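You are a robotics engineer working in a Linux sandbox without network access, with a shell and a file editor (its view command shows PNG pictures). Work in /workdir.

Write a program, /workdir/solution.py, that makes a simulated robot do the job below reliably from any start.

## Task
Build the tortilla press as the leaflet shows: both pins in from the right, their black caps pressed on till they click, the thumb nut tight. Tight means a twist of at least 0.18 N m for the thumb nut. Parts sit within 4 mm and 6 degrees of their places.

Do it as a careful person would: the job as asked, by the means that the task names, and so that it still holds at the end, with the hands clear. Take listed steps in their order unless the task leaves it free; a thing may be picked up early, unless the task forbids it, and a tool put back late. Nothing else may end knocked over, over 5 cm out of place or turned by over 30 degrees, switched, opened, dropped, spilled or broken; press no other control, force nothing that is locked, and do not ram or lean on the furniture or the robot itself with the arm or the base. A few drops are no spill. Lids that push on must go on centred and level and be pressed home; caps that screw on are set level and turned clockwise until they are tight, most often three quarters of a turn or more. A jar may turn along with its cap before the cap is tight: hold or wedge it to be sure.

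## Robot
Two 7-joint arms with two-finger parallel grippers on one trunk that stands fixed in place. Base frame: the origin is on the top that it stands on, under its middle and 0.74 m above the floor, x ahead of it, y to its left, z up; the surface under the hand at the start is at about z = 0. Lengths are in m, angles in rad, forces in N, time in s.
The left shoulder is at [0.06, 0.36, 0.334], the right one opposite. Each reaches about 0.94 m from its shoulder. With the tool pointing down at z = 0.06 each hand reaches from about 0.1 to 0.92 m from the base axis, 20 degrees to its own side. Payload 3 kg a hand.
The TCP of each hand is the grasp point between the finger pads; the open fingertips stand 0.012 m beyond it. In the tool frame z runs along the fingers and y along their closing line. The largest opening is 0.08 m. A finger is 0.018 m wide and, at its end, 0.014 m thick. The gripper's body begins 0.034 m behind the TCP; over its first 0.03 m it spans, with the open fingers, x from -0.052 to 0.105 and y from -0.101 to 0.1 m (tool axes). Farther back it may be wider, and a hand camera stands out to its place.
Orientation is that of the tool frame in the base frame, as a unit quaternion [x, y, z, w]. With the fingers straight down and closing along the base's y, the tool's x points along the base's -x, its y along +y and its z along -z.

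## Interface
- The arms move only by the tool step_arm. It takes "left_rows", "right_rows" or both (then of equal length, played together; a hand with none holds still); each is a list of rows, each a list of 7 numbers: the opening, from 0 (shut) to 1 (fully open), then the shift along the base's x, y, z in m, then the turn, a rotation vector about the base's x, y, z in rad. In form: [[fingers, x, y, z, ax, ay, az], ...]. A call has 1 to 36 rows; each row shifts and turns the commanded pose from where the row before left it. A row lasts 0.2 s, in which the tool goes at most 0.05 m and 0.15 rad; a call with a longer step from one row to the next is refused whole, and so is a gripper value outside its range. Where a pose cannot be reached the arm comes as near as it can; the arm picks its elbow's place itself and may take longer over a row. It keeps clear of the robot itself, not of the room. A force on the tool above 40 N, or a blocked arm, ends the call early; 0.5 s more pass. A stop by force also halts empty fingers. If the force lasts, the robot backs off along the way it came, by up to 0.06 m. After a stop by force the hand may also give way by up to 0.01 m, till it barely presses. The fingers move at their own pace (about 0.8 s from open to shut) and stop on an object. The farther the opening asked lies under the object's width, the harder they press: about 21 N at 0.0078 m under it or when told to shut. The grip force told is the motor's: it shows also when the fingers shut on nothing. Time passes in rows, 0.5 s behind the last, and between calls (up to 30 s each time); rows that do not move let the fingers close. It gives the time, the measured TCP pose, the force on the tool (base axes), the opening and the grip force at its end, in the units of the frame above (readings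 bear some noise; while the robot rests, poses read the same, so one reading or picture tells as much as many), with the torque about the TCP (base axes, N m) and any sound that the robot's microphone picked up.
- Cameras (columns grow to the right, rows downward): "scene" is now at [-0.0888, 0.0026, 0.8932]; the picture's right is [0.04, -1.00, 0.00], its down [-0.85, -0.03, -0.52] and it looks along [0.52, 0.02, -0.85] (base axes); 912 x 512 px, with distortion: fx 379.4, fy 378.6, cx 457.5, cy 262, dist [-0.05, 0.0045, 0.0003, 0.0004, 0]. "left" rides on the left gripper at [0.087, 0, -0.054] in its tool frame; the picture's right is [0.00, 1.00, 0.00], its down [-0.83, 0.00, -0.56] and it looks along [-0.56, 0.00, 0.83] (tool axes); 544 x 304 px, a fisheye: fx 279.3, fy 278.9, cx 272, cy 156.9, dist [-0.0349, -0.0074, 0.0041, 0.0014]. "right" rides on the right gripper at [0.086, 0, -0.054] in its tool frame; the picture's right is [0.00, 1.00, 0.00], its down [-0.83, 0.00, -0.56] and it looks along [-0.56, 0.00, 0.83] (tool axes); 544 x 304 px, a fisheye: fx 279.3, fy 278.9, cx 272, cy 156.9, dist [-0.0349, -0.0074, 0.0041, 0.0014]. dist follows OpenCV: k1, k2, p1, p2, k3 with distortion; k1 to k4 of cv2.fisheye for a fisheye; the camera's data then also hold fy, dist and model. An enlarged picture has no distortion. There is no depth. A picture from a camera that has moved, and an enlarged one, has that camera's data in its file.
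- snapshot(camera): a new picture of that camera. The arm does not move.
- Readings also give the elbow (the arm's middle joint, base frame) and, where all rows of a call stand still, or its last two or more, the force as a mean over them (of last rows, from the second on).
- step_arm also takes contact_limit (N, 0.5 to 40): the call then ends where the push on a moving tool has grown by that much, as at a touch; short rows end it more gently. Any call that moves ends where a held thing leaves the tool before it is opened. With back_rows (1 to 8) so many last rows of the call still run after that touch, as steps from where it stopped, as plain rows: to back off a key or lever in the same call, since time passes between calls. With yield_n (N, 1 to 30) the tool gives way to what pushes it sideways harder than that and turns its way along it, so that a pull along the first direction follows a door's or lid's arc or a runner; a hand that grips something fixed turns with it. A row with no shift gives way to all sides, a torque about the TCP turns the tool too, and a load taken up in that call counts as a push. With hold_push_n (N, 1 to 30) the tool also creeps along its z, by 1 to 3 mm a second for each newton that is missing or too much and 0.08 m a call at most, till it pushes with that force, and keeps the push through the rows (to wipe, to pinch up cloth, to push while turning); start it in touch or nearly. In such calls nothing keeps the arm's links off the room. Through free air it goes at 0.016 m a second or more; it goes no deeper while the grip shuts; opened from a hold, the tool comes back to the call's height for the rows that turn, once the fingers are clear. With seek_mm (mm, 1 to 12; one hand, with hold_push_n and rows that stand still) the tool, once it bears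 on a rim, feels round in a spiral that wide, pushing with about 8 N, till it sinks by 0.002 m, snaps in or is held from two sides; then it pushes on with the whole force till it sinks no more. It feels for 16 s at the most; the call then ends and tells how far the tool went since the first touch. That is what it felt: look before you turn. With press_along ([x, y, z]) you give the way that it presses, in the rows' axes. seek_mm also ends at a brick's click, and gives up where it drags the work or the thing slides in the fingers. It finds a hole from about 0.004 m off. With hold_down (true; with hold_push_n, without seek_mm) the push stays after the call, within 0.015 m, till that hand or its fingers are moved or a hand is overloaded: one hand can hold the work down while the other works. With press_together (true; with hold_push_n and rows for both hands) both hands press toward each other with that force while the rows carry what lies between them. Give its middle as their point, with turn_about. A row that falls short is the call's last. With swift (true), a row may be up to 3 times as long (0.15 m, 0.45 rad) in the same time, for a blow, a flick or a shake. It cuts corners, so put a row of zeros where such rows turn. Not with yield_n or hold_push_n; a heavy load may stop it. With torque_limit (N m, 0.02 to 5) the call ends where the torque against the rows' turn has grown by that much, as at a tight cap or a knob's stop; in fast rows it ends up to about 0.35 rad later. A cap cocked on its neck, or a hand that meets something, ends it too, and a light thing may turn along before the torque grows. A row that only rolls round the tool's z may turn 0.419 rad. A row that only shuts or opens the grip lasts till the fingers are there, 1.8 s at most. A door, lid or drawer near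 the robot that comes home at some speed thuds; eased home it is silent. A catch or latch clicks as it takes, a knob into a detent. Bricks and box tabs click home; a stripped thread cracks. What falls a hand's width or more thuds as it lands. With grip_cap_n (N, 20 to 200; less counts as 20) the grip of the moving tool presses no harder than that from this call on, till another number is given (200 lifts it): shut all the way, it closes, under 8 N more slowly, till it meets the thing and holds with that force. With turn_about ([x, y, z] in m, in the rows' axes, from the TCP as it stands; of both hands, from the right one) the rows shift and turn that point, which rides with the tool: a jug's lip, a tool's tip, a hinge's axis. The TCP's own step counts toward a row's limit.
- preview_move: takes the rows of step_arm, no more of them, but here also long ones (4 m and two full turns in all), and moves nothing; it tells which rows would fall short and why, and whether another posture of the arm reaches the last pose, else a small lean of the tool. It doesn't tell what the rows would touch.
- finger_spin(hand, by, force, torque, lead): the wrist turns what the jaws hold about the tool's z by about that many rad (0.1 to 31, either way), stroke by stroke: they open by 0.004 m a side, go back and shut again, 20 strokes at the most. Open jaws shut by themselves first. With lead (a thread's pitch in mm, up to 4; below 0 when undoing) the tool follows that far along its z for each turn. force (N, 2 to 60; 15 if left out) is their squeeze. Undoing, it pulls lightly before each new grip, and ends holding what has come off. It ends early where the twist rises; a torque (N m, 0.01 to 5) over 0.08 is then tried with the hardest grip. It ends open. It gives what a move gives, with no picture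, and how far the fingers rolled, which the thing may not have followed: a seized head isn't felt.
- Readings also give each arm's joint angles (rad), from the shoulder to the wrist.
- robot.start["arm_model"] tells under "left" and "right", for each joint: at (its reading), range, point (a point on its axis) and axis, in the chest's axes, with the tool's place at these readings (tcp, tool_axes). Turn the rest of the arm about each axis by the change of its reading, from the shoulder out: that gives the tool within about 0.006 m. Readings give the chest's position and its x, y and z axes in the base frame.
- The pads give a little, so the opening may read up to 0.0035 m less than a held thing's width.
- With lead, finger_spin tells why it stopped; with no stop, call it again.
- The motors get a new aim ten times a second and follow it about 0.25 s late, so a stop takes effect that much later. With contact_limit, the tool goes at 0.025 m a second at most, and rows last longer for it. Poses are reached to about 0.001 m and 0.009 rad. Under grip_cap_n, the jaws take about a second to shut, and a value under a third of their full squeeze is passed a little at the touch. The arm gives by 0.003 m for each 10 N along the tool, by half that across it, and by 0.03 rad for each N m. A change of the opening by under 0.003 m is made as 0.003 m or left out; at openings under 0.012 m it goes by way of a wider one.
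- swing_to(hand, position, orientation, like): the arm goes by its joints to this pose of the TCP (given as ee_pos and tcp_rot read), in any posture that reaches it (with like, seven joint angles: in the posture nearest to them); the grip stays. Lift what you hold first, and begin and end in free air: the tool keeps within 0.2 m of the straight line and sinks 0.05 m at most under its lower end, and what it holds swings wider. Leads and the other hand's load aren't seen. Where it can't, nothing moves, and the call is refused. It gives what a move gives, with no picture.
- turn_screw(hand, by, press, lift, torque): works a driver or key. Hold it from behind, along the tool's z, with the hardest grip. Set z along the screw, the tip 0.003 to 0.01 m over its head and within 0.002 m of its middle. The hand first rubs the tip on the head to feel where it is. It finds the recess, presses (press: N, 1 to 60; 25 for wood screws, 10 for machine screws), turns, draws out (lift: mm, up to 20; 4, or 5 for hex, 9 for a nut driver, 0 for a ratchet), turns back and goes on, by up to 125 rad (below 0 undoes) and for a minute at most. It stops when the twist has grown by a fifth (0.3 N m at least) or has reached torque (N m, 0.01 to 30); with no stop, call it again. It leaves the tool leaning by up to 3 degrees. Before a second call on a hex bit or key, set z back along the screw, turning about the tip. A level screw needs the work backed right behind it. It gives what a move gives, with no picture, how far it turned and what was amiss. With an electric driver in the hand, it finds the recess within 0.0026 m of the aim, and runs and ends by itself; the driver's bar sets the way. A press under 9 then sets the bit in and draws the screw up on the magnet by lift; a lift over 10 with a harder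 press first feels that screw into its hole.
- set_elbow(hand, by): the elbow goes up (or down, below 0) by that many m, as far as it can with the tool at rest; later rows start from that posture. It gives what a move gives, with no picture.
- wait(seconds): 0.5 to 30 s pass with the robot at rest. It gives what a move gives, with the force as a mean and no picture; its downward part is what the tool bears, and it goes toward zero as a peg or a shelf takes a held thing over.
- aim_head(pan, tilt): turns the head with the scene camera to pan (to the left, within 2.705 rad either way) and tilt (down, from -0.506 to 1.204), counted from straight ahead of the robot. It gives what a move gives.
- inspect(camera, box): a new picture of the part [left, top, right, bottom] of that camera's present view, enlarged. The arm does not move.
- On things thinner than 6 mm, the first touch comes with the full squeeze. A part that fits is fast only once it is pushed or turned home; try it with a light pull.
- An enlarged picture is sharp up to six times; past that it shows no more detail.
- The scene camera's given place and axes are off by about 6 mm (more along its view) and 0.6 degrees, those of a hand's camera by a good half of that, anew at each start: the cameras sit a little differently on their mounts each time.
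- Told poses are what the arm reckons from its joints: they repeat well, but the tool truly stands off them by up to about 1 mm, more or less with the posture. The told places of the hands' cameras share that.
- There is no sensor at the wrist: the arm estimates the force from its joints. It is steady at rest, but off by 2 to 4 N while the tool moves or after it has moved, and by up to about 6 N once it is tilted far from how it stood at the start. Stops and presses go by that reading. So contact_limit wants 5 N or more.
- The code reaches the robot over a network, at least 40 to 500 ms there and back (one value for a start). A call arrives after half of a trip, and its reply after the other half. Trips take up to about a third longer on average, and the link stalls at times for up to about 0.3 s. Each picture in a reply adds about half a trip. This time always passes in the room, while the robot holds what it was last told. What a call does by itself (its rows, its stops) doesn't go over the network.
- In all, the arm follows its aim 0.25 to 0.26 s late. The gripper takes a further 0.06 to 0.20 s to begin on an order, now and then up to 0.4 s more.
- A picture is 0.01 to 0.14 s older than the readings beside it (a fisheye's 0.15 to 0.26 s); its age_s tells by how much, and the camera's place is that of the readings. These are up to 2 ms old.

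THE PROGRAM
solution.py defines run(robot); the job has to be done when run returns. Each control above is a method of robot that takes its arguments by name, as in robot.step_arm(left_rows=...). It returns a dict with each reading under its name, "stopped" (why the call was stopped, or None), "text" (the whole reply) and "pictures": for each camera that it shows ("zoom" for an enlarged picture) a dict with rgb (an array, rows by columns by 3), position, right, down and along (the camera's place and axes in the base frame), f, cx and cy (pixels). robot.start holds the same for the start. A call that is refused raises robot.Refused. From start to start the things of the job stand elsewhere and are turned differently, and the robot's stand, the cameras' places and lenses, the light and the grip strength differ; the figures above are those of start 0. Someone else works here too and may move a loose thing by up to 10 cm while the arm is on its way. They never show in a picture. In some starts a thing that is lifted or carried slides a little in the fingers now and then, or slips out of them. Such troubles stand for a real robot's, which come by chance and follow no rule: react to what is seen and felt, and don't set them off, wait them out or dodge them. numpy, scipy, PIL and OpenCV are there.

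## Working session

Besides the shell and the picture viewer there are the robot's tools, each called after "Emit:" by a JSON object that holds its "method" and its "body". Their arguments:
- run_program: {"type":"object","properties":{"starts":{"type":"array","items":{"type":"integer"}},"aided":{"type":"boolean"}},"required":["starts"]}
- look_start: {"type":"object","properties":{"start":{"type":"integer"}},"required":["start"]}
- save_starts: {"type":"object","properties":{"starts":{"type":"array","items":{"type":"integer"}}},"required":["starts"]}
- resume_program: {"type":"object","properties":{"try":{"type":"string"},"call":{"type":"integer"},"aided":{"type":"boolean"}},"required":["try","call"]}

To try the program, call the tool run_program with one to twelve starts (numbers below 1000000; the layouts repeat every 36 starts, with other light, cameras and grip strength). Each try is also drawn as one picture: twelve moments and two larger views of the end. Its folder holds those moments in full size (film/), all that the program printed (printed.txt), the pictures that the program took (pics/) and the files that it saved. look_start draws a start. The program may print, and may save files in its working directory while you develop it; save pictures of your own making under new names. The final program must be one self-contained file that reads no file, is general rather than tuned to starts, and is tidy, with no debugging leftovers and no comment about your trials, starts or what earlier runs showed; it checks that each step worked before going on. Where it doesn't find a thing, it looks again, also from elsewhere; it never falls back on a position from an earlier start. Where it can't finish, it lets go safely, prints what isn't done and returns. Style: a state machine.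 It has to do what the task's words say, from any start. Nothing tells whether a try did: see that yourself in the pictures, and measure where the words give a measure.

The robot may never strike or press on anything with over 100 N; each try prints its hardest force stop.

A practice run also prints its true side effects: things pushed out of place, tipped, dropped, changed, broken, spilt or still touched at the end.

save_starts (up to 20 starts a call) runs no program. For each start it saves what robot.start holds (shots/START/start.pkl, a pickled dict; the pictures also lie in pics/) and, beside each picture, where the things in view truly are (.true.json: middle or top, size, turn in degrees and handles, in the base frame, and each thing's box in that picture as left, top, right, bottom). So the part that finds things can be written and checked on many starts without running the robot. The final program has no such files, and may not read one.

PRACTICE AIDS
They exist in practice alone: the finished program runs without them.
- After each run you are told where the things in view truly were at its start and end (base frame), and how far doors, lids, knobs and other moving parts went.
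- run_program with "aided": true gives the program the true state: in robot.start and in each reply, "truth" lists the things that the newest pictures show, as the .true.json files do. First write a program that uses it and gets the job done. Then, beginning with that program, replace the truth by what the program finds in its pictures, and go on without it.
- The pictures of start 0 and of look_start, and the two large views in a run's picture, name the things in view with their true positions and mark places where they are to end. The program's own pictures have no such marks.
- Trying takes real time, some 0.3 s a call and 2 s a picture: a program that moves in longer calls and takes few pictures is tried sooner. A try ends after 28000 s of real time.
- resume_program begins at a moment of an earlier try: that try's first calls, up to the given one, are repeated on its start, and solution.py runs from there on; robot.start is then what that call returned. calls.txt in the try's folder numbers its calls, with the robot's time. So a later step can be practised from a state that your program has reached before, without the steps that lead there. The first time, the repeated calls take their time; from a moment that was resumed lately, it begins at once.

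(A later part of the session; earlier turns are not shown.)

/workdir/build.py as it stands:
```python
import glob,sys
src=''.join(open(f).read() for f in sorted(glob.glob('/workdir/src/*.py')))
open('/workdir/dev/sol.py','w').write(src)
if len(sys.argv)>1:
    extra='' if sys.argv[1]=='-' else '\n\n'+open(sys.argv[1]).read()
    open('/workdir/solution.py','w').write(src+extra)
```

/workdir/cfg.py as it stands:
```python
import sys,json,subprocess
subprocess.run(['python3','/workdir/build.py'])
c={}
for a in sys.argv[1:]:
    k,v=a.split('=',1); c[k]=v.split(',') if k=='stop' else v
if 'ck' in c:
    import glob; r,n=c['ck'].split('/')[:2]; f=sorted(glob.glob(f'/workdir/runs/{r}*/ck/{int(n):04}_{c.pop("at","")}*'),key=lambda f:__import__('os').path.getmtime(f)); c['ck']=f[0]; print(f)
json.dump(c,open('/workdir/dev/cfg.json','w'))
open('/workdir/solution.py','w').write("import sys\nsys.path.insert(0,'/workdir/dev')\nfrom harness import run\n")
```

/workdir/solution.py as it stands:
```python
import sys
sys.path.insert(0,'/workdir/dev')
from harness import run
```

```bash
cd /workdir && cat src/90_job.py
```

```text
# ---------------------------------------------------------------- the job

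ENTRY_GAP = 4 * MM
BRACING_RUN = 18 * MM
SEATED = 3.5 * MM
TOUCH = 8
LIGHT_TOUCH = 5
SEATING_PUSH = 12
CAP_PUSH = 32
NUT_TWIST = 0.18
NUT_LEAD = 1.25 * MM
NUT_TRAVEL = 7.5 * MM
NUT_HOLD = 7.3 * MM
NUT_OPENING = 44 * MM
SWEEP = 50 * DEG
PATIENCE = 120
PINS = LONG_PIN, SHORT_PIN
PARTS = [*PINS, TALL_POST, TALL_POST, PLATE, LEVER, BLOCK, GRIP, NUT, SHORT_POST, SHORT_POST, CAP, CAP, DOWEL, DOWEL]


class Job:
    """The state machine. Each state is a method that returns the next one.

    `placed` tells that the present part has been let go in the press, `secured` that a cap has clicked or the
    nut is tight. `risked` is a tool pose that will be shunned if trying it leads to trouble."""

    def __init__(self, robot):
        self.cell = Cell(robot)
        self.world, self.arm = self.cell.world, self.cell.right
        self.built, self.effort, self.retries = {}, 0, 0
        self.part = self.plan = self.seen = self.bracing = self.beside = self.wrench = self.risked = None
        self.surveyed = self.direct = self.placed = self.secured = False

    def run(self):
        state = self.survey_table
        while state:
            state = self.advance(state)
        if len(self.built) < len(STEPS):
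            print('Not done:', ', '.join(step.name for step in STEPS[len(self.built):]))

    def advance(self, state):
        self.effort += 1
        try:
            state = state()
        except Trouble as trouble:
            print('Trouble:', trouble)
            return self.recover if self.effort < 1.2 * PATIENCE else None
        return self.give_up if self.effort > PATIENCE and state in (self.choose, self.search, self.carry, self.verify) else state

    @property
    def step(self):
        return STEPS[len(self.built)]

    def loose(self):
        """The parts that would serve for the present step."""
        return [thing for thing in self.world.all(self.step.kind) if thing not in self.built.values()]

    def seat(self, step):
        """The step's site with the part all the way in, following the part that it goes into."""
        base, tilt = self.world.base.pose, (3 if step.kind is NUT else 92) * DEG
        site = Site(base @ step.seat, base[:3, :3] @ step.way, step.run + ENTRY_GAP, tilt)
        if step.anchor:
            meant = base @ STEPS_BY_NAME[step.anchor].seat
            mouth = site.mouth(step.kind)
            shift = apply(self.built[step.anchor].pose @ inverse(meant), mouth) - mouth
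            site = site._replace(pose=shifted(site.pose, shift - site.way * (shift @ site.way)))
        return site

    def goal(self):
        """The site where the fingers are to let go of the present part."""
        site, short = self.seat(self.step), self.step.short
        return site._replace(pose=shifted(site.pose, -site.way * short), run=site.run - short)

    # -------- finding and taking a part

    def survey_table(self):
        self.effort += PATIENCE // 4
        hunt(self.cell, PARTS, survey(self.cell))
        for thing in self.world.things:
            if thing.kind.holds:
                thing.pose = self.world.at_rest(thing, 3 * MM)
        self.surveyed, self.effort = True, 0
        return self.choose

    def choose(self):
        """Choose a part for the present step, and plan its way."""
        known, site, plans = self.part in self.loose(), self.goal(), []
        parts = [self.part] if known else sorted(self.loose(), key=lambda part: distance(part.pose, site.pose))
        self.plan_bracing()
        for part in parts:
            if all(plan.cost > EASY_COST for plan, _ in plans) and (plan := plan_move(self.cell, part, site, self.beside)):
                plans.append((plan, part))
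        if not plans:
            self.part = parts[0] if parts else None
            return self.drag if known else self.search
        self.plan, self.part = min(plans, key=lambda pair: pair[0].cost)
        self.arm, self.seen, self.direct, self.retries = self.plan.arm, self.part.pose, self.plan.site is site, 0
        return self.approach

    def approach(self):
        """Come over the part and look at it from two heights."""
        arm, part, pick = self.arm, self.part, self.plan.pick
        arm.other.park()
        arm.grip(pick.opening)
        self.risked = pick.tool
        arm.travel(pick.empty, backed(pick.tool, HOVER))
        stance, views = Estimate(), []
        for height in (HOVER, HOVER / 2):
            if views:
                arm.exits = [arm.aim]
                arm.go(backed(part.pose @ inverse(self.seen) @ pick.tool, height))
            views.append(arm.look(around(part.corners, 8 * MM), stance))
            if not resight(self.world, part, views):
                self.world.misses.append(part.position)
                raise Trouble(f'the {self.step.name} is not where it was')
            change = step_between(self.seen, part.pose)
            if np.linalg.norm(change[:3]) > 4 * MM or np.linalg.norm(change[3:]) > 7 * DEG:
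                self.risked = None
                arm.withdraw()
                return self.choose
        return self.grasp

    def grasp(self):
        arm, part, plan = self.arm, self.part, self.plan
        change = part.pose @ inverse(self.seen)
        tool = change @ plan.pick.tool
        if distance(arm.aim, backed(tool, HOVER / 2)) > MM:
            arm.go(backed(tool, HOVER / 2))
        arm.move(tool, contact_limit=TOUCH, settle=3)
        if distance(arm.pose, tool) > 2.5 * MM:
            raise Trouble(f'the hand did not get to the {self.step.name}')
        arm.grip(0)
        if not -4 * MM < arm.width - plan.grasp.width < 3 * MM:
            raise Trouble(f'the fingers did not get hold of the {self.step.name}')
        closing = arm.pose[:3, 1]
        part.pose = shifted(change @ plan.origin.pose, closing * (step_between(tool, arm.pose)[:3] @ closing))
        arm.hold(part)
        self.risked, arm.exits = None, [plan.origin.above @ arm.aim]
        if plan.origin.way[2] > -0.9:
            arm.exits.insert(0, plan.origin.entry @ arm.aim)
        arm.withdraw()
        return self.carry

    def drag(self):
        """Draw a part that the fingers cannot get round into the open."""
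        plan = plan_drag(self.cell, self.part)
        if not plan:
            self.effort += PATIENCE // 6
            raise Trouble(f'there is no way to take the {self.step.name}')
        arm, visit, shift = plan
        self.arm, self.risked = arm, visit.tool
        arm.other.park()
        self.come_behind(arm, visit, 6 * MM * Z - shift)
        arm.move(shifted(arm.aim, -10 * MM * Z), 2 * MM, contact_limit=LIGHT_TOUCH)
        arm.move(shifted(arm.aim, -2 * MM * Z))
        arm.move(shifted(arm.aim, shift), 4 * MM, contact_limit=SEATING_PUSH)
        self.part.pose, self.risked = shifted(self.part.pose, shift), None
        arm.aim, arm.exits = arm.pose, [backed(arm.pose, HOVER)]
        arm.withdraw()
        return self.search

    # -------- putting it in

    def look_at_load(self, mouth=None):
        """Check how the part sits in the fingers; gives the hand's view, which also takes in the mouth."""
        arm, part = self.arm, self.part
        points = np.r_[part.corners, part.corners - 20 * MM * Z if mouth is None else around(mouth[None], 45 * MM)]
        view = arm.look(around(points, 5 * MM))
        if not sight_load(arm, view):
            raise Trouble(f'the {self.step.name} is not seen in the fingers')
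        return view

    def place_as_held(self, site, beside=None):
        """How the hand can bring its load to the site, or None."""
        held = Grasp(inverse(self.arm.load.grasp), self.plan.grasp.width, 0, None)
        return Access(self.cell, self.part, site, [held], beside, 2 * MM).best(self.arm)

    def go_over(self, site, place):
        self.plan, self.risked = self.plan._replace(site=site, place=place), place.tool
        self.arm.travel(place.loaded, site.above @ place.tool)
        self.risked = None

    def carry(self):
        self.look_at_load()
        if not (contact(self.arm)[:, 2] < 9 * MM).any():
            return self.lower
        self.plan_bracing()
        site, beside = (self.goal(), self.beside) if self.direct else (self.plan.site, None)
        place = self.place_as_held(site, beside)
        if not place:
            return self.set_aside
        self.go_over(site, place)
        return self.lay_down if not self.direct else self.brace if beside else self.line_up

    def set_aside(self):
        """Take the part to a lay-by, to be grasped anew."""
        self.arm.other.park()
        options = [(site, place) for site in lay_bys(self.world, self.part)
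                   for place in [self.place_as_held(site)] if place]
        if not options:
            return self.lower
        self.go_over(*min(options, key=lambda option: option[1].cost))
        return self.lay_down

    def lower(self):
        """Put the part down on whatever is under it."""
        arm = self.arm
        arm.exits = [arm.aim]
        arm.move(shifted(arm.aim, -Z * self.part.corners[:, 2].min()), contact_limit=LIGHT_TOUCH)
        arm.load = None
        arm.grip(arm.width + 8 * MM)
        arm.withdraw()
        return self.search

    def tool_for(self, site):
        """The pose of the tool in which its load is at the site."""
        return self.part.kind.matched(site.pose, self.part.pose) @ inverse(self.arm.load.grasp)

    def lay_down(self):
        arm, site = self.arm, self.plan.site
        sight_load(arm, arm.look(around(self.part.corners, 15 * MM)))
        tool, arm.exits = self.tool_for(site), [arm.aim]
        arm.go(site.above @ tool, settle=0)
        arm.move(shifted(tool, -Z * 0.5 * MM), contact_limit=TOUCH, settle=2)
        self.let_go()
        return self.choose

    def line_up(self):
        """Bring the part before its hole, measuring it against the press."""
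        arm, step, views = self.arm, self.step, []
        arm.exits = [arm.aim]
        for _ in range(3):
            views = views[:1] + [self.look_at_load(self.goal().mouth(step.kind))]
            head = witness(self.cell)
            if register(self.world, views, head, arm if step.kind is LEVER else None) < PLAIN:
                return self.find_press
            if step.anchor:
                self.confirm_built(step.anchor, [*views, head])
            views[-1].screen = Solids.join([views[-1].screen, self.part.solids])
            site = self.goal()
            tool = site.entry @ self.tool_for(site)
            change = distance(arm.aim, tool)
            if change > 0.3 * MM:
                arm.go(tool)
            if change < 1.5 * MM:
                break
        self.plan = self.plan._replace(site=site)
        return self.insert

    def still_to_go(self, site):
        return (site.pose[:3, 3] - self.part.position) @ site.way

    def insert(self):
        arm, site, kind = self.arm, self.plan.site, self.step.kind
        arm.exits.insert(0, arm.aim)
        self.cell.sounds = ''
        home = shifted(arm.aim, site.way * (self.still_to_go(site) + 0.5 * MM))
        if kind is PLATE:
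            self.lead_plate()
        arm.move(home, 5 * MM, 2, contact_limit=CAP_PUSH / 2 if kind is CAP else TOUCH)
        if self.still_to_go(site) > SEATED and kind in (*PINS, CAP):
            arm.go(shifted(arm.aim, -site.way * ENTRY_GAP))
            if kind is CAP:
                self.back_pin()
            arm.move(home, 5 * MM, 2, contact_limit=CAP_PUSH / 2 if kind is CAP else TOUCH)
        elif self.still_to_go(site) > SEATED and kind not in (PLATE, LEVER):
            arm.move(home, 2.5 * MM, 2, contact_limit=SEATING_PUSH)
            if self.still_to_go(site) > SEATED:
                arm.feel_in(site.way, SEATING_PUSH)
        if self.still_to_go(site) > SEATED or arm.empty:
            raise Trouble(f'the {self.step.name} does not go in')
        if kind is CAP:
            self.press_cap()
        elif kind is GRIP:
            self.centre_lever()
        elif kind is NUT:
            self.start_nut()
        self.placed = True
        self.let_go()
        return self.push_pin if kind in PINS else self.verify

    def lead_plate(self):
        """Ease the plate's tongue in between the short posts: one edge first, then the other beside it."""
        arm, underside = self.arm, self.part.pose @ placed(0, 0, -10)
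        tool = inverse(underside) @ arm.aim
        for y, z, roll in ((2.5, 1, 0), (2.5, -4.5, 5), (-1.2, -4.5, 5), (-1.2, -11, 0)):
            if arm.move(underside @ placed(-2.5, y, z, turn(X * roll * DEG)) @ tool, 3 * MM, 1, contact_limit=TOUCH):
                raise Trouble('the plate catches on a post')

    def centre_lever(self):
        """The lever and its posts have play: lead its end to its proper place by the part on its stud."""
        arm, lever = self.arm, self.built['lever']
        shift = ((self.world.base.pose @ self.step.seat)[:3, 3] - self.part.position) * (1, 1, 0)
        if np.linalg.norm(shift) > MM:
            arm.move(shifted(arm.aim, shift), 2 * MM, 2, contact_limit=TOUCH)
            lever.pose = self.world.base.pose @ STEPS_BY_NAME['lever'].seat

    def let_go(self):
        arm = self.arm
        arm.load, arm.exits = None, [backed(arm.aim, HOVER)]
        arm.grip(self.plan.place.opening)
        arm.withdraw()

    # -------- pins, caps and the nut

    def behind(self, arm, thing, run, pose):
        """How the arm can set its shut fingertips against the head of a pin at that pose, coming from `run` away."""
        visit = Access(self.cell, thing, Site(pose, -pose[:3, 2], run), presses_of(thing.kind)).best(arm)
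        if not visit:
            raise Trouble(f'the {arm.name} hand cannot get behind the {thing.kind.name}')
        return visit

    def come_behind(self, arm, visit, back):
        """Shut the fingers and bring them to that shift from where they are to press."""
        arm.grip(0)
        arm.travel(visit.loaded, shifted(visit.tool, back + RISE * Z))
        arm.exits = [arm.aim]
        arm.go(shifted(visit.tool, back))

    def push_pin(self):
        arm, pin, seat = self.arm, self.part, self.seat(self.step)
        run = self.still_to_go(seat) + 2 * ENTRY_GAP
        visit = self.behind(arm, pin, run, seat.pose)
        self.come_behind(arm, visit, -seat.way * run)
        arm.move(shifted(visit.tool, seat.way * 2 * MM), 5 * MM, 2, contact_limit=TOUCH)
        pin.pose = shifted(seat.pose, seat.way * min(step_between(visit.tool, arm.pose)[:3] @ seat.way, 0))
        arm.exits = [backed(shifted(arm.aim, -seat.way * 10 * MM), HOVER / 2)]
        arm.withdraw()
        return self.verify

    def plan_bracing(self):
        """While a cap is pressed on, the left hand is to back its pin."""
        self.beside = None
        if self.step.kind is CAP:
            seat = self.seat(STEPS_BY_NAME[self.step.anchor])
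            self.bracing = self.behind(self.cell.left, self.built[self.step.anchor], BRACING_RUN, seat.pose)
            self.beside = self.cell.left.solids_at(self.bracing.empty, self.bracing.tool, 0)

    def brace(self):
        arm, way = self.cell.left, self.seat(self.step).way
        self.come_behind(arm, self.bracing, way * BRACING_RUN)
        arm.exits.insert(0, arm.aim)
        self.back_pin()
        return self.line_up

    def back_pin(self):
        """Set the left fingertips against the head of the pin, pushing it home if it has come out."""
        arm = self.cell.left
        arm.move(self.bracing.tool, 5 * MM, 2, contact_limit=TOUCH)
        if distance(arm.pose, self.bracing.tool) > SEATED:
            raise Trouble(f'the {self.step.anchor} cannot be pushed home')

    def press_cap(self):
        """Squeeze cap and pin between the hands, little by little, until the cap snaps on."""
        cell, way, strokes = self.cell, self.plan.site.way, 0
        while 'snap' not in cell.sounds and -self.arm.force @ way < CAP_PUSH and strokes < 12:
            cell.squeeze(way * 2 * MM)
            strokes += 1
        self.secured = 'snap' in cell.sounds
        cell.squeeze(-way * (2 * strokes + 1) * MM)
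        cell.left.withdraw()
        if not self.secured:
            raise Trouble(f'the {self.step.name} does not click')

    def start_nut(self):
        """Turn the nut onto its thread, as far as the wrist allows."""
        arm = self.arm
        room = arm.model.high[6] - arm.posture[6] - 0.25
        arm.move(nudged(arm.aim, np.r_[0, 0, -0.5 * MM, -Z * min(room, 2 * SWEEP)]))

    def reach_nut(self):
        """Come over the nut, upright and closing across the lever, with the most room to roll."""
        arm, seat = self.arm, self.world.base.pose @ self.step.seat
        tools = np.array([shifted(seat @ twin @ spin(Y, np.pi), NUT_HOLD * Z) for twin in (np.eye(4), HALF_TURNS[2])])
        arm.grip(NUT_OPENING)
        postures, strains = arm.postures(backed(tools, HOVER), arm.obstacles())
        best = (np.abs(postures[:, 6] - arm.model.middle[6]) + 9 * np.isinf(strains)).argmin()
        arm.travel(postures[best], backed(tools[best], HOVER))
        self.wrench, arm.exits = tools[best], [arm.aim]
        return self.centre_nut if self.secured else self.screw_nut

    def stroke(self, height, start, end):
        """Take hold of the nut, roll it clockwise and let go; gives the twist that the fingers bore at the end."""
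        arm, tool = self.arm, backed(self.wrench, height)
        arm.go(tool @ spin(Z, start), settle=0)
        arm.grip(0)
        if arm.width < NUT.holds[0].width - 3 * MM or arm.move(tool @ spin(Z, end), settle=2):
            raise Trouble('the thumb nut has left the fingers')
        twist = arm.twist
        arm.grip(NUT_OPENING)
        return twist - arm.twist

    def screw_nut(self):
        """Run the nut most of the way down in long strokes."""
        top = min(self.still_to_go(self.seat(self.step)), NUT_TRAVEL)
        for height in np.arange(top, NUT_LEAD, -NUT_LEAD * SWEEP / np.pi):
            self.stroke(height, -SWEEP, SWEEP)
        self.part.pose = self.world.base.pose @ self.step.seat
        return self.tighten_nut

    def tighten_nut(self):
        """Go on in short strokes, by turns to either side, till the nut has borne the twist more than once."""
        twists = np.zeros(0)
        while (twists > NUT_TWIST + 0.02).sum() < 3 and (twists > NUT_TWIST / 2).sum() < 14 and len(twists) < 60:
            end = (SWEEP if len(twists) % 2 else -0.2 * SWEEP) - 7 * DEG * (len(twists) // 2 % 4)
            sweep = (20 if twists.max(initial=0) > NUT_TWIST / 2 else 35) * DEG
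            twists = np.r_[twists, self.stroke(0, end - sweep, end)]
        print('twists', twists.round(2))
        self.secured = twists.max() > NUT_TWIST
        if not self.secured:
            self.effort += PATIENCE // 4
            raise Trouble('the thumb nut does not get tight')
        return self.centre_nut

    def centre_nut(self):
        """The lever and its posts have play: set them right by closing on the nut, lengthwise and crosswise."""
        arm = self.arm
        roll = arm.model.solve(self.wrench, arm.posture)[0][0, 6] - arm.model.middle[6]
        for angle in -np.sign(roll) * np.pi / 2, 0:
            arm.go(self.wrench @ spin(Z, angle))
            arm.grip(0)
            arm.grip(NUT_OPENING)
        arm.withdraw()
        return self.verify

    # -------- checking

    def confirm_built(self, name, views):
        """Fit a part that should be in its place, within the play that it has there, or else part of the way in;
        gives how well the views show it."""
        step, part = STEPS_BY_NAME[name], self.built.get(name, self.part)
        screen, seat, fits = self.world.solids(part), self.seat(step), []

        def at(shift):
            return Thing(part.kind, shifted(seat.pose, shift * MM))

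        shifts = [0 * X, -2 * seat.way, 2 * seat.way, -4 * seat.way, 3 * X, -3 * X, 3 * Y, -3 * Y]
        if name not in self.built:
            proud = [-seat.way * length for length in np.arange(6, seat.run / MM, 3)]
            shifts += sorted(proud, key=lambda shift: promise(at(shift), views, screen))[-2:]
            depth = self.still_to_go(seat) / MM
            shifts.sort(key=lambda shift: abs(shift @ seat.way + depth) > max(depth / 2, 4.5))
        for shift in shifts:
            guess = at(shift).believe(np.array([1, 1, 0.4]) * MM, np.array([0.4, 0.4, 1.5]) * DEG)
            guess.score = confirm(guess, views, screen, [3, 2, 1.5, 1, 0.7]) - 0.015 * min(np.linalg.norm(shift), 5)
            fits.append(guess)
            if guess.score > SURE:
                break
        best = max(fits, key=lambda guess: guess.score)
        part.pose = best.pose if best.score > PLAIN else seat.pose
        return best.score

    def in_place(self):
        step = self.step
        off, askew = step.kind.misfit(self.part.pose, self.seat(step).pose)
        if step.kind is NUT:
            off = distance(self.part.pose, self.world.base.pose @ step.seat) * self.secured
        return off < SEATED and askew < 4 * DEG if step.kind is not PLATE else off + 0.04 * askew < 2.6 * MM

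    def verify(self):
        """See where the part has come to sit; while that leaves a doubt, look from other sides."""
        arm, part, step, views, sightings = self.arm, self.part, self.step, [], []
        for _ in range(3):
            if views:
                arm.stand_to_see(part.position, 0.17 + part.kind.radius, None, 35 * DEG, [part], views)
            views.append(arm.look(around(part.corners, 35 * MM)))
            pair = [views[-1], witness(self.cell)]
            if register(self.world, pair[:1], pair[1]) < PLAIN:
                return self.find_press
            if step.anchor:
                self.confirm_built(step.anchor, pair)
            sightings.append((self.confirm_built(step.name, pair), part.pose))
            if sightings[-1][0] > PLAIN and self.in_place():
                return self.reach_nut if step.kind is NUT and not self.secured else self.tick_off
        score, part.pose = max(sightings, key=lambda sighting: sighting[0])
        print(f'The {step.name} is not seen in its place')
        if self.secured and (step.kind is CAP or score < PLAIN):
            return self.tick_off
        if score > PLAIN and step.kind in (*PINS, NUT):
            return self.reach_nut if step.kind is NUT else self.push_pin
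        self.placed = False
        return self.choose if score > PLAIN else self.search

    def tick_off(self):
        self.built[self.step.name] = self.part
        self.world.base.riders.append(self.part)
        self.placed = self.secured = False
        self.effort = 0
        return self.choose if len(self.built) < len(STEPS) else self.finish

    def finish(self):
        self.cell.park()

    # -------- when something has gone wrong

    def recover(self):
        """Get the hands into free air, and go on from what has become of the part."""
        arm, part = self.arm, self.part
        if arm.load and arm.empty:
            arm.load = self.risked = None
            part.pose = shifted(part.pose, Z * (self.world.level_under(part) - part.corners[:, 2].min()))
            self.placed = self.secured or distance(part.pose, self.goal().pose) < self.goal().run + RISE
        if self.risked is not None:
            self.cell.shunned.append(self.risked)
        self.risked = None
        if not arm.load and arm.opening == 0 and not arm.empty:
            arm.grip(arm.width + 8 * MM)
        arm.other.withdraw()
        if arm.load and self.secured:
            self.placed = True
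            self.let_go()
        arm.withdraw()
        if self.effort > PATIENCE:
            return self.give_up
        if arm.load:
            self.retries += 1
            return self.carry if self.retries % 3 else self.set_aside
        return self.verify if self.placed else self.search if self.surveyed else self.survey_table

    def search(self):
        """Look for the present part afresh."""
        others = [thing for thing in self.loose() if thing is not self.part]
        if self.part in self.loose():
            seek(self.cell, self.part)
        elif not others:
            hunt(self.cell, [self.step.kind], scene_views(self.cell))
        self.part = next((thing for thing in self.loose() if thing not in others), None)
        if not self.loose():
            self.effort += PATIENCE // 3
            raise Trouble(f'the {self.step.name} is not to be found')
        return self.choose

    def find_press(self):
        print('The press is not where it was')
        for arm in (self.arm.other, self.arm):
            arm.withdraw()
        seek_press(self.cell)
        self.effort += PATIENCE // 12
        return self.carry if self.arm.load else self.verify

    def give_up(self):
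        return self.set_aside if self.arm.load else self.finish


def run(robot):
    Job(robot).run()
```

```bash
cd /workdir; python3 cfg.py keep=1 maxt=6; cat dev/harness.py | head -150
```

```text
"""Development wrapper: logs calls and fits, saves checkpoints. solution.py: from harness import run"""
import sys, os, json, pickle, time, traceback
sys.path.insert(0,'/workdir/dev')
import sol; from sol import *
from dv import overlay
np.set_printoptions(precision=2,suppress=True,linewidth=200)
CFG=json.load(open('/workdir/dev/cfg.json'))
LOG=None; T0=time.time()
def log(*a):
    if LOG: print(*a,file=LOG,flush=True)
    else: print(*a)
def mm(v): return (np.asarray(v)*1000).round(1)
def show(d): return f'{mm(d[:3])} {(np.asarray(d[3:])/DEG).round(1)}'
class Proxy:
    def __init__(s,robot,n=0): s.robot,s.n,s.start,s.Refused=robot,n,robot.start,robot.Refused
    def __getattr__(s,name):
        def call(**k):
            s.n+=1
            try: r=getattr(s.robot,name)(**k)
            except s.Refused as e: log(f'  #{s.n} {name} REFUSED {e}'); raise
            if name!='inspect':
                o={a:b for a,b in k.items() if not a.endswith('rows') and a not in('like','orientation','position','hand')}
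                for h in('left','right'):
                    if k.get('hand')==h or h+'_rows' in k:
                        rows=np.array(k.get(h+'_rows',[[0]*7])); m=f"{len(rows)}r {mm(rows[:,1:4].sum(0))}" if h+'_rows' in k else name
                        log(f"  #{s.n} t{r['t']:.0f} {h[0]} {m} {o or ''} -> {mm(r[h+'_ee_pos'])} F{np.round(r[h+'_ft_force'],1)} w{r[h+'_gripper_width']*1000:.1f}"+(f" G{r[h+'_grasp_force']:.0f}" if r[h+'_grasp_force']>3 else ''),'STOP' if r['stopped'] else '')
                odd=[l for l in r['text'].split('\n') if l.strip() and not l.startswith(('left_','right_','t:','chest','head')) and 'joints allow' not in l and not l.startswith('stops so far')]
                if odd: log('     ',' | '.join(odd).replace("; the commanded pose now lies on the row's line, as far along as the tool got",'').replace('the force on the tool changed by as much as was asked','touch')[:500])
            return r
        return call
KNOWN={'stopped','text','t','pictures','truth','chest position','chest axes','head pan, tilt'}
GLOB={id(v):k for k,v in vars(sol).items() if isinstance(v,Kind)}; GLOB.update({id(v.shape):k+'.shape' for k,v in vars(sol).items() if isinstance(v,Kind)})
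class P(pickle.Pickler):
    def persistent_id(s,o): return 'robot' if isinstance(o,Proxy) else GLOB.get(id(o))
class U(pickle.Unpickler):
    robot=None
    def persistent_load(s,k): return s.robot if k=='robot' else eval(k,vars(sol))
def load(path,robot=None):
    u=U(open(path,'rb')); u.robot=robot; return u.load()
def save(obj,path): P(open(path,'wb')).dump(obj)
ROBOT=None; N=[0]
def picture(tag,view,bodies,screen):
    N[0]+=1; os.makedirs('ov',exist_ok=True)
    cv2.imwrite(f'ov/{ROBOT.n if ROBOT else 0:04}_{tag}.jpg',overlay(view,bodies,screen)[...,::-1])
def wrap():
    r0,s0,g0,c0,p0=sol.resight,sol.sight_load,sol.register,sol.confirm,sol.plan_move
    def keep(tag,*a):
        if CFG.get('keep'): os.makedirs('fits',exist_ok=True); save(a,f'fits/{ROBOT.n:04}_{tag}.pkl')
    def resight(world,thing,views):
        keep('see',world,thing,views); b=thing.pose; ok=r0(world,thing,views)
        log(f'   resight {thing.kind.name} {ok} {thing.score:.2f} d',show(step_between(b,thing.pose)),'at',mm(thing.position),thing.pose[:3,2].round(2)); picture('see',views[-1],[thing],world.solids(thing)); return ok
    def sight_load(arm,view):
        keep('load',arm,view); b=arm.load.grasp; ok=s0(arm,view); t=arm.load.thing
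        log(f'   load {ok} {t.score:.2f} d',show(step_between(b,arm.load.grasp))); picture('load',view,[t],arm.cell.world.solids(t)); return ok
    def register(world,views,head,arm=None):
        keep('reg',world,views,head,arm); b=world.base.pose; s=g0(world,views,head,arm)
        sh=lambda v:'%.0f/%.0f'%tuple(np.sum([edges_found(t,v,world.solids(t),.8*MM) for t in world.press],0))
        log(f'   register {s:.2f} {views and sh(views[-1])} {sh(head)} d',show(step_between(b,world.base.pose)),'at',mm(world.base.position),'head',mm(head.stance.position))
        for v,t in(((views or [head])[-1],'reg'),(head,'head')): picture(t,v,world.press,Solids.join([v.screen,world.solids(*world.press)]))
        return s
    b0=sol.Job.confirm_built
    def confirm_built(job,name,views):
        keep('conf',job,name,views); s=b0(job,name,views); t=job.built.get(name,job.part); screen=job.world.solids(t); nom=job.world.base.pose@STEPS_BY_NAME[name].seat
        log(f'   confirm {name} {s:.2f}',*['%.2f/%.2f/%.1f'%support(t,[v],screen) for v in views[-2:]],'off',show(step_between(t.kind.matched(nom,t.pose),t.pose))); picture('conf',views[-2:][0],[t],screen)
        return s
    sol.Job.confirm_built=confirm_built
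    def plan_move(cell,thing,site,*a):
        t=time.time(); p=p0(cell,thing,site,*a); tilt=lambda v:int(np.degrees(np.arccos(np.clip(-v.tool[2,2],-1,1)))+.5)
        log(f'   plan {thing.kind.name} {mm(thing.position)} {time.time()-t:.0f}s',p and f'{p.arm.name} {p.cost:.1f} g {p.grasp.cost:.1f} {p.grasp.family} pick {p.pick.cost:.1f}/{tilt(p.pick)} place {p.place.cost:.1f}/{tilt(p.place)} {"askew" if p.origin.askew else ""} {"" if p.site is site else mm(p.site.pose[:3,3])}'); return p
    sol.resight,sol.sight_load,sol.register,sol.plan_move=resight,sight_load,register,plan_move
    f0=sol.Search.find
    def find(self,kinds,*a):
        n=len(self.world.things); t=time.time(); m=f0(self,kinds,*a)
        if len(kinds)<4: keep('find',self.world,self.views,self.low,self.high,kinds,n)
        log(f'   find {time.time()-t:.0f}s',' | '.join(f'{t.kind.name} {t.score:.2f} {(t.position*1000).round().astype(int)}' for t in self.world.things[n:]),'MISSING' if m else '',[k.name for k in m] or '',*(['leads',*[f'{t.kind.name} {t.score:.2f} {(t.position*1000).round().astype(int)}' for t in sorted(self.leads,key=lambda t:-t.score)[:3]]] if m else []))
        if len(kinds)<4 and kinds[0].holds: [picture(f'find{i}',v,self.world.things[n:],Solids()) for i,v in enumerate(self.views[-3:])]
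        return m
    sol.Search.find=find
sol.Load.__new__.__defaults__=(Z,)
def upgrade(job):
    for a in job.cell.arms:
        a.__dict__.setdefault('exits',[]); a.model.middle=(a.model.low+a.model.high)/2
        m=a.model; inward=m.axes[5]*-np.sign(m.axes[5,1]*m.points[0,1]); off=(m.centres[9:14]-m.points[5])@inward; m.centres[9:14]+=(abs(off)-off)[:,None]*inward
        if not hasattr(a.model,'keep_out'): a.model.keep_out=a.model.column.grown(25*MM)
    for k,v in dict(sounds='',random=np.random.default_rng(0),shunned=[]).items(): job.cell.__dict__.setdefault(k,v)
    job.world.__dict__.setdefault('misses',[])
    for k,v in dict(seen=job.plan and job.plan.origin.pose,beside=None,wrench=None,risked=None,effort=0,retries=0,surveyed=True,placed=False,secured=False,arm=job.plan.arm if job.plan else job.cell.right).items(): job.__dict__.setdefault(k,v)
def inject(job,name,done):
    """drop=state:step,step.. opens the fingers once there (dev only)"""
    for item in CFG.get('drop','').split(';'):
        if item:
            st,steps=item.split(':'); n=len(job.built)
            if st==name and n not in done and (steps=='all' or str(n) in steps.split(',')):
                done.add(n); a=job.arm; log('INJECT drop',job.step.name,mm(job.part.position)); a.grip(a.width+12*MM); a.grip(0); return job.recover
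def run(robot):
    global LOG,ROBOT
    LOG=open('log.txt','w'); wrap(); ROBOT=robot=Proxy(robot); os.makedirs('ck',exist_ok=True)
    nt=[0]
    def pr(*a): log('PRINT',*a); print(*a); nt[0]+=not str(a[0]).startswith(('twists','Another'))
    sol.print=pr
    if 'arm_model' not in robot.start or robot.start['t']>0:
        robot.n=int(os.path.basename(CFG['ck']).split('_')[0]); job,name=load(CFG['ck'],robot); upgrade(job); state=getattr(job,CFG.get('state') or name)
    else: job=Job(robot); state=job.survey_table
    done=set()
    try:
        if CFG.get('exp'):
            g=dict(globals(),job=job,robot=robot); exec(open(CFG['exp']).read(),g); return
        while state:
            name=state.__name__; st=STEPS[len(job.built)].name if len(job.built)<len(STEPS) else 'end'
            log(f'== #{robot.n} {name} [{st}] real {time.time()-T0:.0f} cpu {time.process_time():.0f}')
            save((job,name),f'ck/{robot.n:04}_{name}.pkl')
            if CFG.get('stop')==[st,name] or os.path.exists('halt') or os.path.exists('/workdir/halt'): break
            state=inject(job,name,done) or job.advance(state)
            if nt[0]>int(CFG.get('maxt',99)): break
    except Exception:
        log(traceback.format_exc()); print(traceback.format_exc()[-300:])
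    log(f'== #{robot.n} end built {len(job.built)} real {time.time()-T0:.0f} cpu {time.process_time():.0f}'); print('built',len(job.built))
```

Emit:
{"method": "run_program", "body": {"starts": [1,6,8,14,30,22]}}

```text
start 1: the program ran to its end; ended at 1205 s after 691 calls; force stops 1, the hardest at 40 N; side effects: none; picture: runs/035_start1/film.png
truly, at the start (base frame, m): short post middle [0.65, -0.35, 0.029], turned 29.0 degrees; tall post middle [0.569, -0.213, 0.058], turned 92.0 degrees; short post middle [0.496, -0.138, 0.029], turned -46.0 degrees; tall post middle [0.566, -0.153, 0.058], turned 92.0 degrees; press plate middle [0.425, -0.311, 0.027], turned 174.0 degrees; dowel middle [0.372, 0.334, 0.024], turned -10.0 degrees; dowel middle [0.329, 0.187, 0.024], turned -31.0 degrees; pressure block middle [0.397, 0.14, 0.012], turned -179.0 degrees; press lever middle [0.5, 0.29, 0.038], turned 180.0 degrees; red grip middle [0.204, 0.272, 0.015], turned -132.0 degrees; long pin middle [0.62, 0.288, 0.022], turned 82.0 degrees; short pin middle [0.565, 0.256, 0.022], turned 88.0 degrees; thumb nut middle [0.34, 0.398, 0.012], turned 23.0 degrees; pin cap middle [0.632, -0.304, 0.015], turned -42.0 degrees; pin cap middle [0.677, -0.235, 0.009], turned -93.0 degrees; post board middle [0.49, -0.247, 0.013], turned 92.0 degrees
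truly, at the end (base frame, m): short post middle [0.582, -0.044, 0.037], turned 90.0 degrees; tall post middle [0.382, 0.001, 0.064], turned 90.0 degrees; short post middle [0.582, 0.092, 0.037], turned -90.0 degrees; tall post middle [0.382, 0.048, 0.064], turned 90.0 degrees; press plate middle [0.504, 0.023, 0.053], turned 90.0 degrees; dowel middle [0.488, -0.015, 0.076], turned -56.0 degrees; dowel middle [0.488, 0.061, 0.076], turned -61.0 degrees; pressure block middle [0.489, 0.023, 0.081], turned -90.0 degrees; press lever middle [0.486, 0.025, 0.12], turned 90.0 degrees; red grip middle [0.588, 0.024, 0.125], turned -114.0 degrees; long pin middle [0.582, 0.022, 0.042], turned 85.0 degrees; short pin middle [0.382, 0.025, 0.099], turned 4.0 degrees; thumb nut middle [0.589, 0.024, 0.146], turned 124.0 degrees; pin cap middle [0.382, -0.02, 0.099], turned 180.0 degrees; pin cap middle [0.581, -0.068, 0.042], turned 180.0 degrees; pin board middle [0.49, 0.284, 0.012], turned 90.0 degrees
Trouble: the cap of the long pin is not where it was
twists [-0.02 -0.03 -0.03  0.01 -0.01 -0.02 -0.01 -0.02  0.02  0.01  0.34  0.34 -0.02  0.03  0.16  0.15  0.33]
built 15

start 6: the program ran to its end; ended at 1149 s after 670 calls; force stops 0; side effects: none; picture: runs/035_start6/film.png
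truly, at the start (base frame, m): short post middle [0.729, -0.196, 0.012], turned -155.0 degrees; tall post middle [0.569, -0.206, 0.058], turned 93.0 degrees; short post middle [0.656, -0.038, 0.012], turned 77.0 degrees; tall post middle [0.566, -0.146, 0.058], turned 93.0 degrees; press plate middle [0.379, -0.307, 0.027], turned -79.0 degrees; dowel middle [0.21, 0.264, 0.018], turned 42.0 degrees; dowel middle [0.367, 0.285, 0.024], turned 14.0 degrees; pressure block middle [0.366, 0.147, 0.013], turned -179.0 degrees; press lever middle [0.5, 0.29, 0.038], turned -180.0 degrees; red grip middle [0.26, 0.283, 0.015], turned -82.0 degrees; long pin middle [0.62, 0.288, 0.022], turned 85.0 degrees; short pin middle [0.565, 0.256, 0.022], turned 89.0 degrees; thumb nut middle [0.33, 0.391, 0.012], turned 143.0 degrees; pin cap middle [0.618, -0.206, 0.015], turned 52.0 degrees; pin cap middle [0.635, -0.155, 0.015], turned 66.0 degrees; press base middle [0.48, 0.024, 0.016], turned 90.0 degrees
truly, at the end (base frame, m): short post middle [0.582, -0.044, 0.037], turned -90.0 degrees; tall post middle [0.382, 0.001, 0.064], turned 90.0 degrees; short post middle [0.582, 0.092, 0.037], turned -90.0 degrees; tall post middle [0.382, 0.048, 0.064], turned 90.0 degrees; press plate middle [0.504, 0.023, 0.053], turned 90.0 degrees; dowel middle [0.489, -0.015, 0.076], turned 21.0 degrees; dowel middle [0.488, 0.061, 0.076], turned -43.0 degrees; pressure block middle [0.489, 0.023, 0.081], turned -90.0 degrees; press lever middle [0.486, 0.024, 0.12], turned 90.0 degrees; red grip middle [0.589, 0.024, 0.125], turned -134.0 degrees; long pin middle [0.582, 0.023, 0.042], turned 80.0 degrees; short pin middle [0.382, 0.025, 0.099], turned 167.0 degrees; thumb nut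 middle [0.589, 0.024, 0.146], turned -153.0 degrees; pin cap middle [0.582, -0.067, 0.042], turned 180.0 degrees; pin cap middle [0.382, -0.02, 0.099], turned 180.0 degrees; pin board middle [0.49, 0.284, 0.012], turned 90.0 degrees
Trouble: the right short post is not where it was
twists [-0.03 -0.02 -0.01  0.   -0.02 -0.01  0.   -0.01 -0.02  0.01  0.32  0.24  0.23]
built 15

start 8: the program ran to its end; ended at 1268 s after 677 calls; force stops 0; side effects: none; picture: runs/035_start8/film.png
truly, at the start (base frame, m): short post middle [0.72, -0.362, 0.012], turned 165.0 degrees; tall post middle [0.57, -0.196, 0.058], turned 90.0 degrees; short post middle [0.483, -0.14, 0.029], turned -160.0 degrees; tall post middle [0.57, -0.136, 0.058], turned 90.0 degrees; press plate middle [0.388, -0.316, 0.027], turned -42.0 degrees; dowel middle [0.398, 0.269, 0.024], turned 89.0 degrees; pressure block middle [0.435, 0.254, 0.013], turned 90.0 degrees; press lever middle [0.5, 0.29, 0.038], turned -180.0 degrees; red grip middle [0.408, 0.153, 0.021], turned 159.0 degrees; long pin middle [0.62, 0.288, 0.022], turned 67.0 degrees; short pin middle [0.565, 0.256, 0.022], turned 84.0 degrees; thumb nut middle [0.276, 0.442, 0.006], turned -45.0 degrees; pin cap middle [0.609, -0.303, 0.015], turned -142.0 degrees; pin cap middle [0.675, -0.195, 0.009], turned -99.0 degrees; post board middle [0.49, -0.226, 0.013], turned 90.0 degrees; pin board middle [0.49, 0.284, 0.012], turned 90.0 degrees
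truly, at the end (base frame, m): short post middle [0.582, -0.045, 0.037], turned -90.0 degrees; tall post middle [0.382, 0.001, 0.064], turned 90.0 degrees; short post middle [0.582, 0.092, 0.037], turned -90.0 degrees; tall post middle [0.382, 0.048, 0.064], turned 90.0 degrees; press plate middle [0.504, 0.022, 0.053], turned 90.0 degrees; dowel middle [0.488, 0.061, 0.076], turned 74.0 degrees; dowel middle [0.488, -0.016, 0.076], turned 133.0 degrees; pressure block middle [0.489, 0.022, 0.081], turned 90.0 degrees; press lever middle [0.486, 0.025, 0.12], turned 90.0 degrees; red grip middle [0.589, 0.025, 0.125], turned 120.0 degrees; long pin middle [0.582, 0.023, 0.042], turned 84.0 degrees; short pin middle [0.382, 0.025, 0.099], turned 80.0 degrees; thumb nut middle [0.589, 0.024, 0.146], turned 76.0 degrees; pin cap middle [0.382, -0.019, 0.099], turned 0.0 degrees; pin cap middle [0.583, -0.067, 0.042], turned -180.0 degrees; pin board middle [0.49, 0.284, 0.012], turned 90.0 degrees
Trouble: the right hand fell short: stopped in row 4 (right hand): the held thing left the tool; the commanded pose is now the measured one
twists [-0.01 -0.02  0.02 -0.01 -0.03  0.01 -0.01 -0.13 -0.02 -0.03  0.09  0.15  0.4   0.28  0.08  0.08  0.1   0.19  0.24]
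built 15

start 14: the program ran to its end; ended at 1163 s after 623 calls; force stops 0; side effects: none; picture: runs/035_start14/film.png
truly, at the start (base frame, m): short post middle [0.537, -0.347, 0.029], turned 96.0 degrees; tall post middle [0.579, -0.193, 0.058], turned 96.0 degrees; short post middle [0.456, -0.107, 0.029], turned -111.0 degrees; tall post middle [0.573, -0.134, 0.058], turned 96.0 degrees; press plate middle [0.441, -0.237, 0.027], turned 96.0 degrees; dowel middle [0.333, 0.191, 0.024], turned 8.0 degrees; dowel middle [0.414, 0.174, 0.024], turned -143.0 degrees; pressure block middle [0.435, 0.254, 0.013], turned 90.0 degrees; press lever middle [0.5, 0.29, 0.038], turned -180.0 degrees; red grip middle [0.231, 0.3, 0.015], turned 73.0 degrees; long pin middle [0.62, 0.288, 0.022], turned 80.0 degrees; short pin middle [0.565, 0.256, 0.022], turned 87.0 degrees; thumb nut middle [0.372, 0.404, 0.012], turned 50.0 degrees; pin cap middle [0.611, -0.349, 0.015], turned -78.0 degrees; pin cap middle [0.659, -0.217, 0.015], turned -156.0 degrees; post board middle [0.502, -0.231, 0.013], turned 96.0 degrees
truly, at the end (base frame, m): short post middle [0.582, -0.044, 0.037], turned 90.0 degrees; tall post middle [0.382, 0.001, 0.064], turned 90.0 degrees; short post middle [0.582, 0.092, 0.037], turned -90.0 degrees; tall post middle [0.382, 0.048, 0.064], turned 90.0 degrees; press plate middle [0.503, 0.023, 0.053], turned 90.0 degrees; dowel middle [0.487, -0.015, 0.076], turned -37.0 degrees; dowel middle [0.488, 0.062, 0.076], turned -128.0 degrees; pressure block middle [0.488, 0.023, 0.081], turned 90.0 degrees; press lever middle [0.485, 0.025, 0.12], turned 89.0 degrees; red grip middle [0.588, 0.023, 0.125],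 turned 30.0 degrees; long pin middle [0.581, 0.023, 0.042], turned 87.0 degrees; short pin middle [0.382, 0.025, 0.099], turned 4.0 degrees; thumb nut middle [0.588, 0.024, 0.146], turned -73.0 degrees; pin cap middle [0.382, -0.02, 0.099], turned 0.0 degrees; pin cap middle [0.581, -0.067, 0.042], turned 0.0 degrees; pin board middle [0.49, 0.284, 0.012], turned 90.0 degrees
twists [-0.01 -0.01 -0.02  0.02  0.   -0.04  0.   -0.04 -0.01  0.08  0.08  0.06  0.21  0.26  0.2 ]
built 15

start 30: the program ran to its end; ended at 709 s after 374 calls; force stops 0; side effects: none; picture: runs/035_start30/film.png
truly, at the start (base frame, m): short post middle [0.631, -0.22, 0.029], turned 9.0 degrees; tall post middle [0.558, -0.191, 0.058], turned 90.0 degrees; short post middle [0.487, -0.365, 0.023], turned 34.0 degrees; tall post middle [0.558, -0.131, 0.058], turned 90.0 degrees; press plate middle [0.413, -0.168, 0.027], turned 81.0 degrees; dowel middle [0.317, 0.19, 0.018], turned -170.0 degrees; dowel middle [0.354, 0.163, 0.024], turned 119.0 degrees; pressure block middle [0.224, 0.349, 0.007], turned -109.0 degrees; press lever middle [0.479, 0.24, 0.038], turned 175.0 degrees; red grip middle [0.412, 0.146, 0.021], turned -151.0 degrees; long pin middle [0.62, 0.288, 0.022], turned 73.0 degrees; short pin middle [0.565, 0.256, 0.022], turned 86.0 degrees; thumb nut middle [0.371, 0.434, 0.009], turned -43.0 degrees; pin cap middle [0.597, -0.335, 0.015], turned 25.0 degrees; pin cap middle [0.603, -0.29, 0.015], turned -2.0 degrees; post board middle [0.478, -0.221, 0.013], turned 90.0 degrees
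truly, at the end (base frame, m): short post middle [0.582, 0.091, 0.037], turned 90.0 degrees; tall post middle [0.382, 0.001, 0.064], turned 90.0 degrees; short post middle [0.582, -0.045, 0.037], turned 90.0 degrees; tall post middle [0.382, 0.047, 0.064], turned 90.0 degrees; press plate middle [0.504, 0.023, 0.053], turned 90.0 degrees; dowel middle [0.488, -0.015, 0.076], turned 145.0 degrees; dowel middle [0.488, 0.061, 0.076], turned 104.0 degrees; pressure block middle [0.156, 0.368, 0.007], turned -104.0 degrees; press lever middle [0.479, 0.24, 0.038], turned 175.0 degrees; red grip middle [0.412, 0.146, 0.021], turned -151.0 degrees; long pin middle [0.582, 0.023, 0.042], turned 91.0 degrees; short pin middle [0.565, 0.256, 0.022], turned 92.0 degrees; thumb nut middle [0.371, 0.434, 0.009], turned -43.0 degrees; pin cap middle [0.582, -0.068, 0.042], turned 180.0 degrees; pin cap middle [0.603, -0.29, 0.015], turned -2.0 degrees; pin board middle [0.49, 0.284, 0.012], turned 90.0 degrees
Trouble: there is no way to take the pressure block
Trouble: there is no way to take the pressure block
Trouble: there is no way to take the pressure block
Trouble: there is no way to take the pressure block
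Trouble: there is no way to take the pressure block
built 9

start 22: the program ran to its end; ended at 2493 s after 1340 calls; force stops 0; side effects: none; picture: runs/035_start22/film.png
truly, at the start (base frame, m): short post middle [0.531, -0.086, 0.02], turned -78.0 degrees; tall post middle [0.565, -0.207, 0.058], turned 88.0 degrees; short post middle [0.634, -0.149, 0.029], turned -57.0 degrees; tall post middle [0.567, -0.147, 0.058], turned 88.0 degrees; press plate middle [0.422, -0.23, 0.027], turned 88.0 degrees; dowel middle [0.234, 0.334, 0.018], turned -85.0 degrees; dowel middle [0.294, 0.289, 0.018], turned -146.0 degrees; pressure block middle [0.435, 0.254, 0.013], turned 90.0 degrees; press lever middle [0.5, 0.29, 0.038], turned -180.0 degrees; red grip middle [0.337, 0.349, 0.021], turned 131.0 degrees; long pin middle [0.62, 0.288, 0.022], turned 70.0 degrees; short pin middle [0.565, 0.256, 0.022], turned 85.0 degrees; thumb nut middle [0.354, 0.449, 0.006], turned 78.0 degrees; pin cap middle [0.619, -0.357, 0.015], turned -68.0 degrees; pin cap middle [0.663, -0.283, 0.009], turned 170.0 degrees; pin board middle [0.49, 0.284, 0.012], turned 90.0 degrees
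truly, at the end (base frame, m): short post middle [0.582, -0.044, 0.037], turned -90.0 degrees; tall post middle [0.382, 0.001, 0.064], turned 90.0 degrees; short post middle [0.582, 0.092, 0.037], turned -90.0 degrees; tall post middle [0.382, 0.048, 0.064], turned 90.0 degrees; press plate middle [0.504, 0.025, 0.053], turned 90.0 degrees; dowel middle [0.488, -0.013, 0.076], turned -150.0 degrees; dowel middle [0.488, 0.063, 0.076], turned 169.0 degrees; pressure block middle [0.488, 0.024, 0.081], turned 90.0 degrees; press lever middle [0.486, 0.025, 0.12], turned 89.0 degrees; red grip middle [0.588, 0.024, 0.125], turned -13.0 degrees; long pin middle [0.583, 0.024, 0.042], turned 82.0 degrees; short pin middle [0.382, 0.026, 0.099], turned 180.0 degrees; thumb nut middle [0.588, 0.024, 0.146], turned -149.0 degrees; pin cap middle [0.582, -0.066, 0.042], turned 180.0 degrees; pin cap middle [0.382, -0.019, 0.099], turned 0.0 degrees; pin board middle [0.49, 0.284, 0.012], turned 90.0 degrees
Trouble: the right dowel is not to be found
twists [-0.03  0.01 -0.01 -0.03  0.   -0.02 -0.03  0.   -0.03  0.    0.19  0.08  0.01  0.04  0.12  0.13  0.15  0.12  0.07  0.08  0.04  0.08  0.14  0.04  0.25  0.2  -0.03  0.02  0.06  0.07  0.04  0.15  0.22]
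built 15
```

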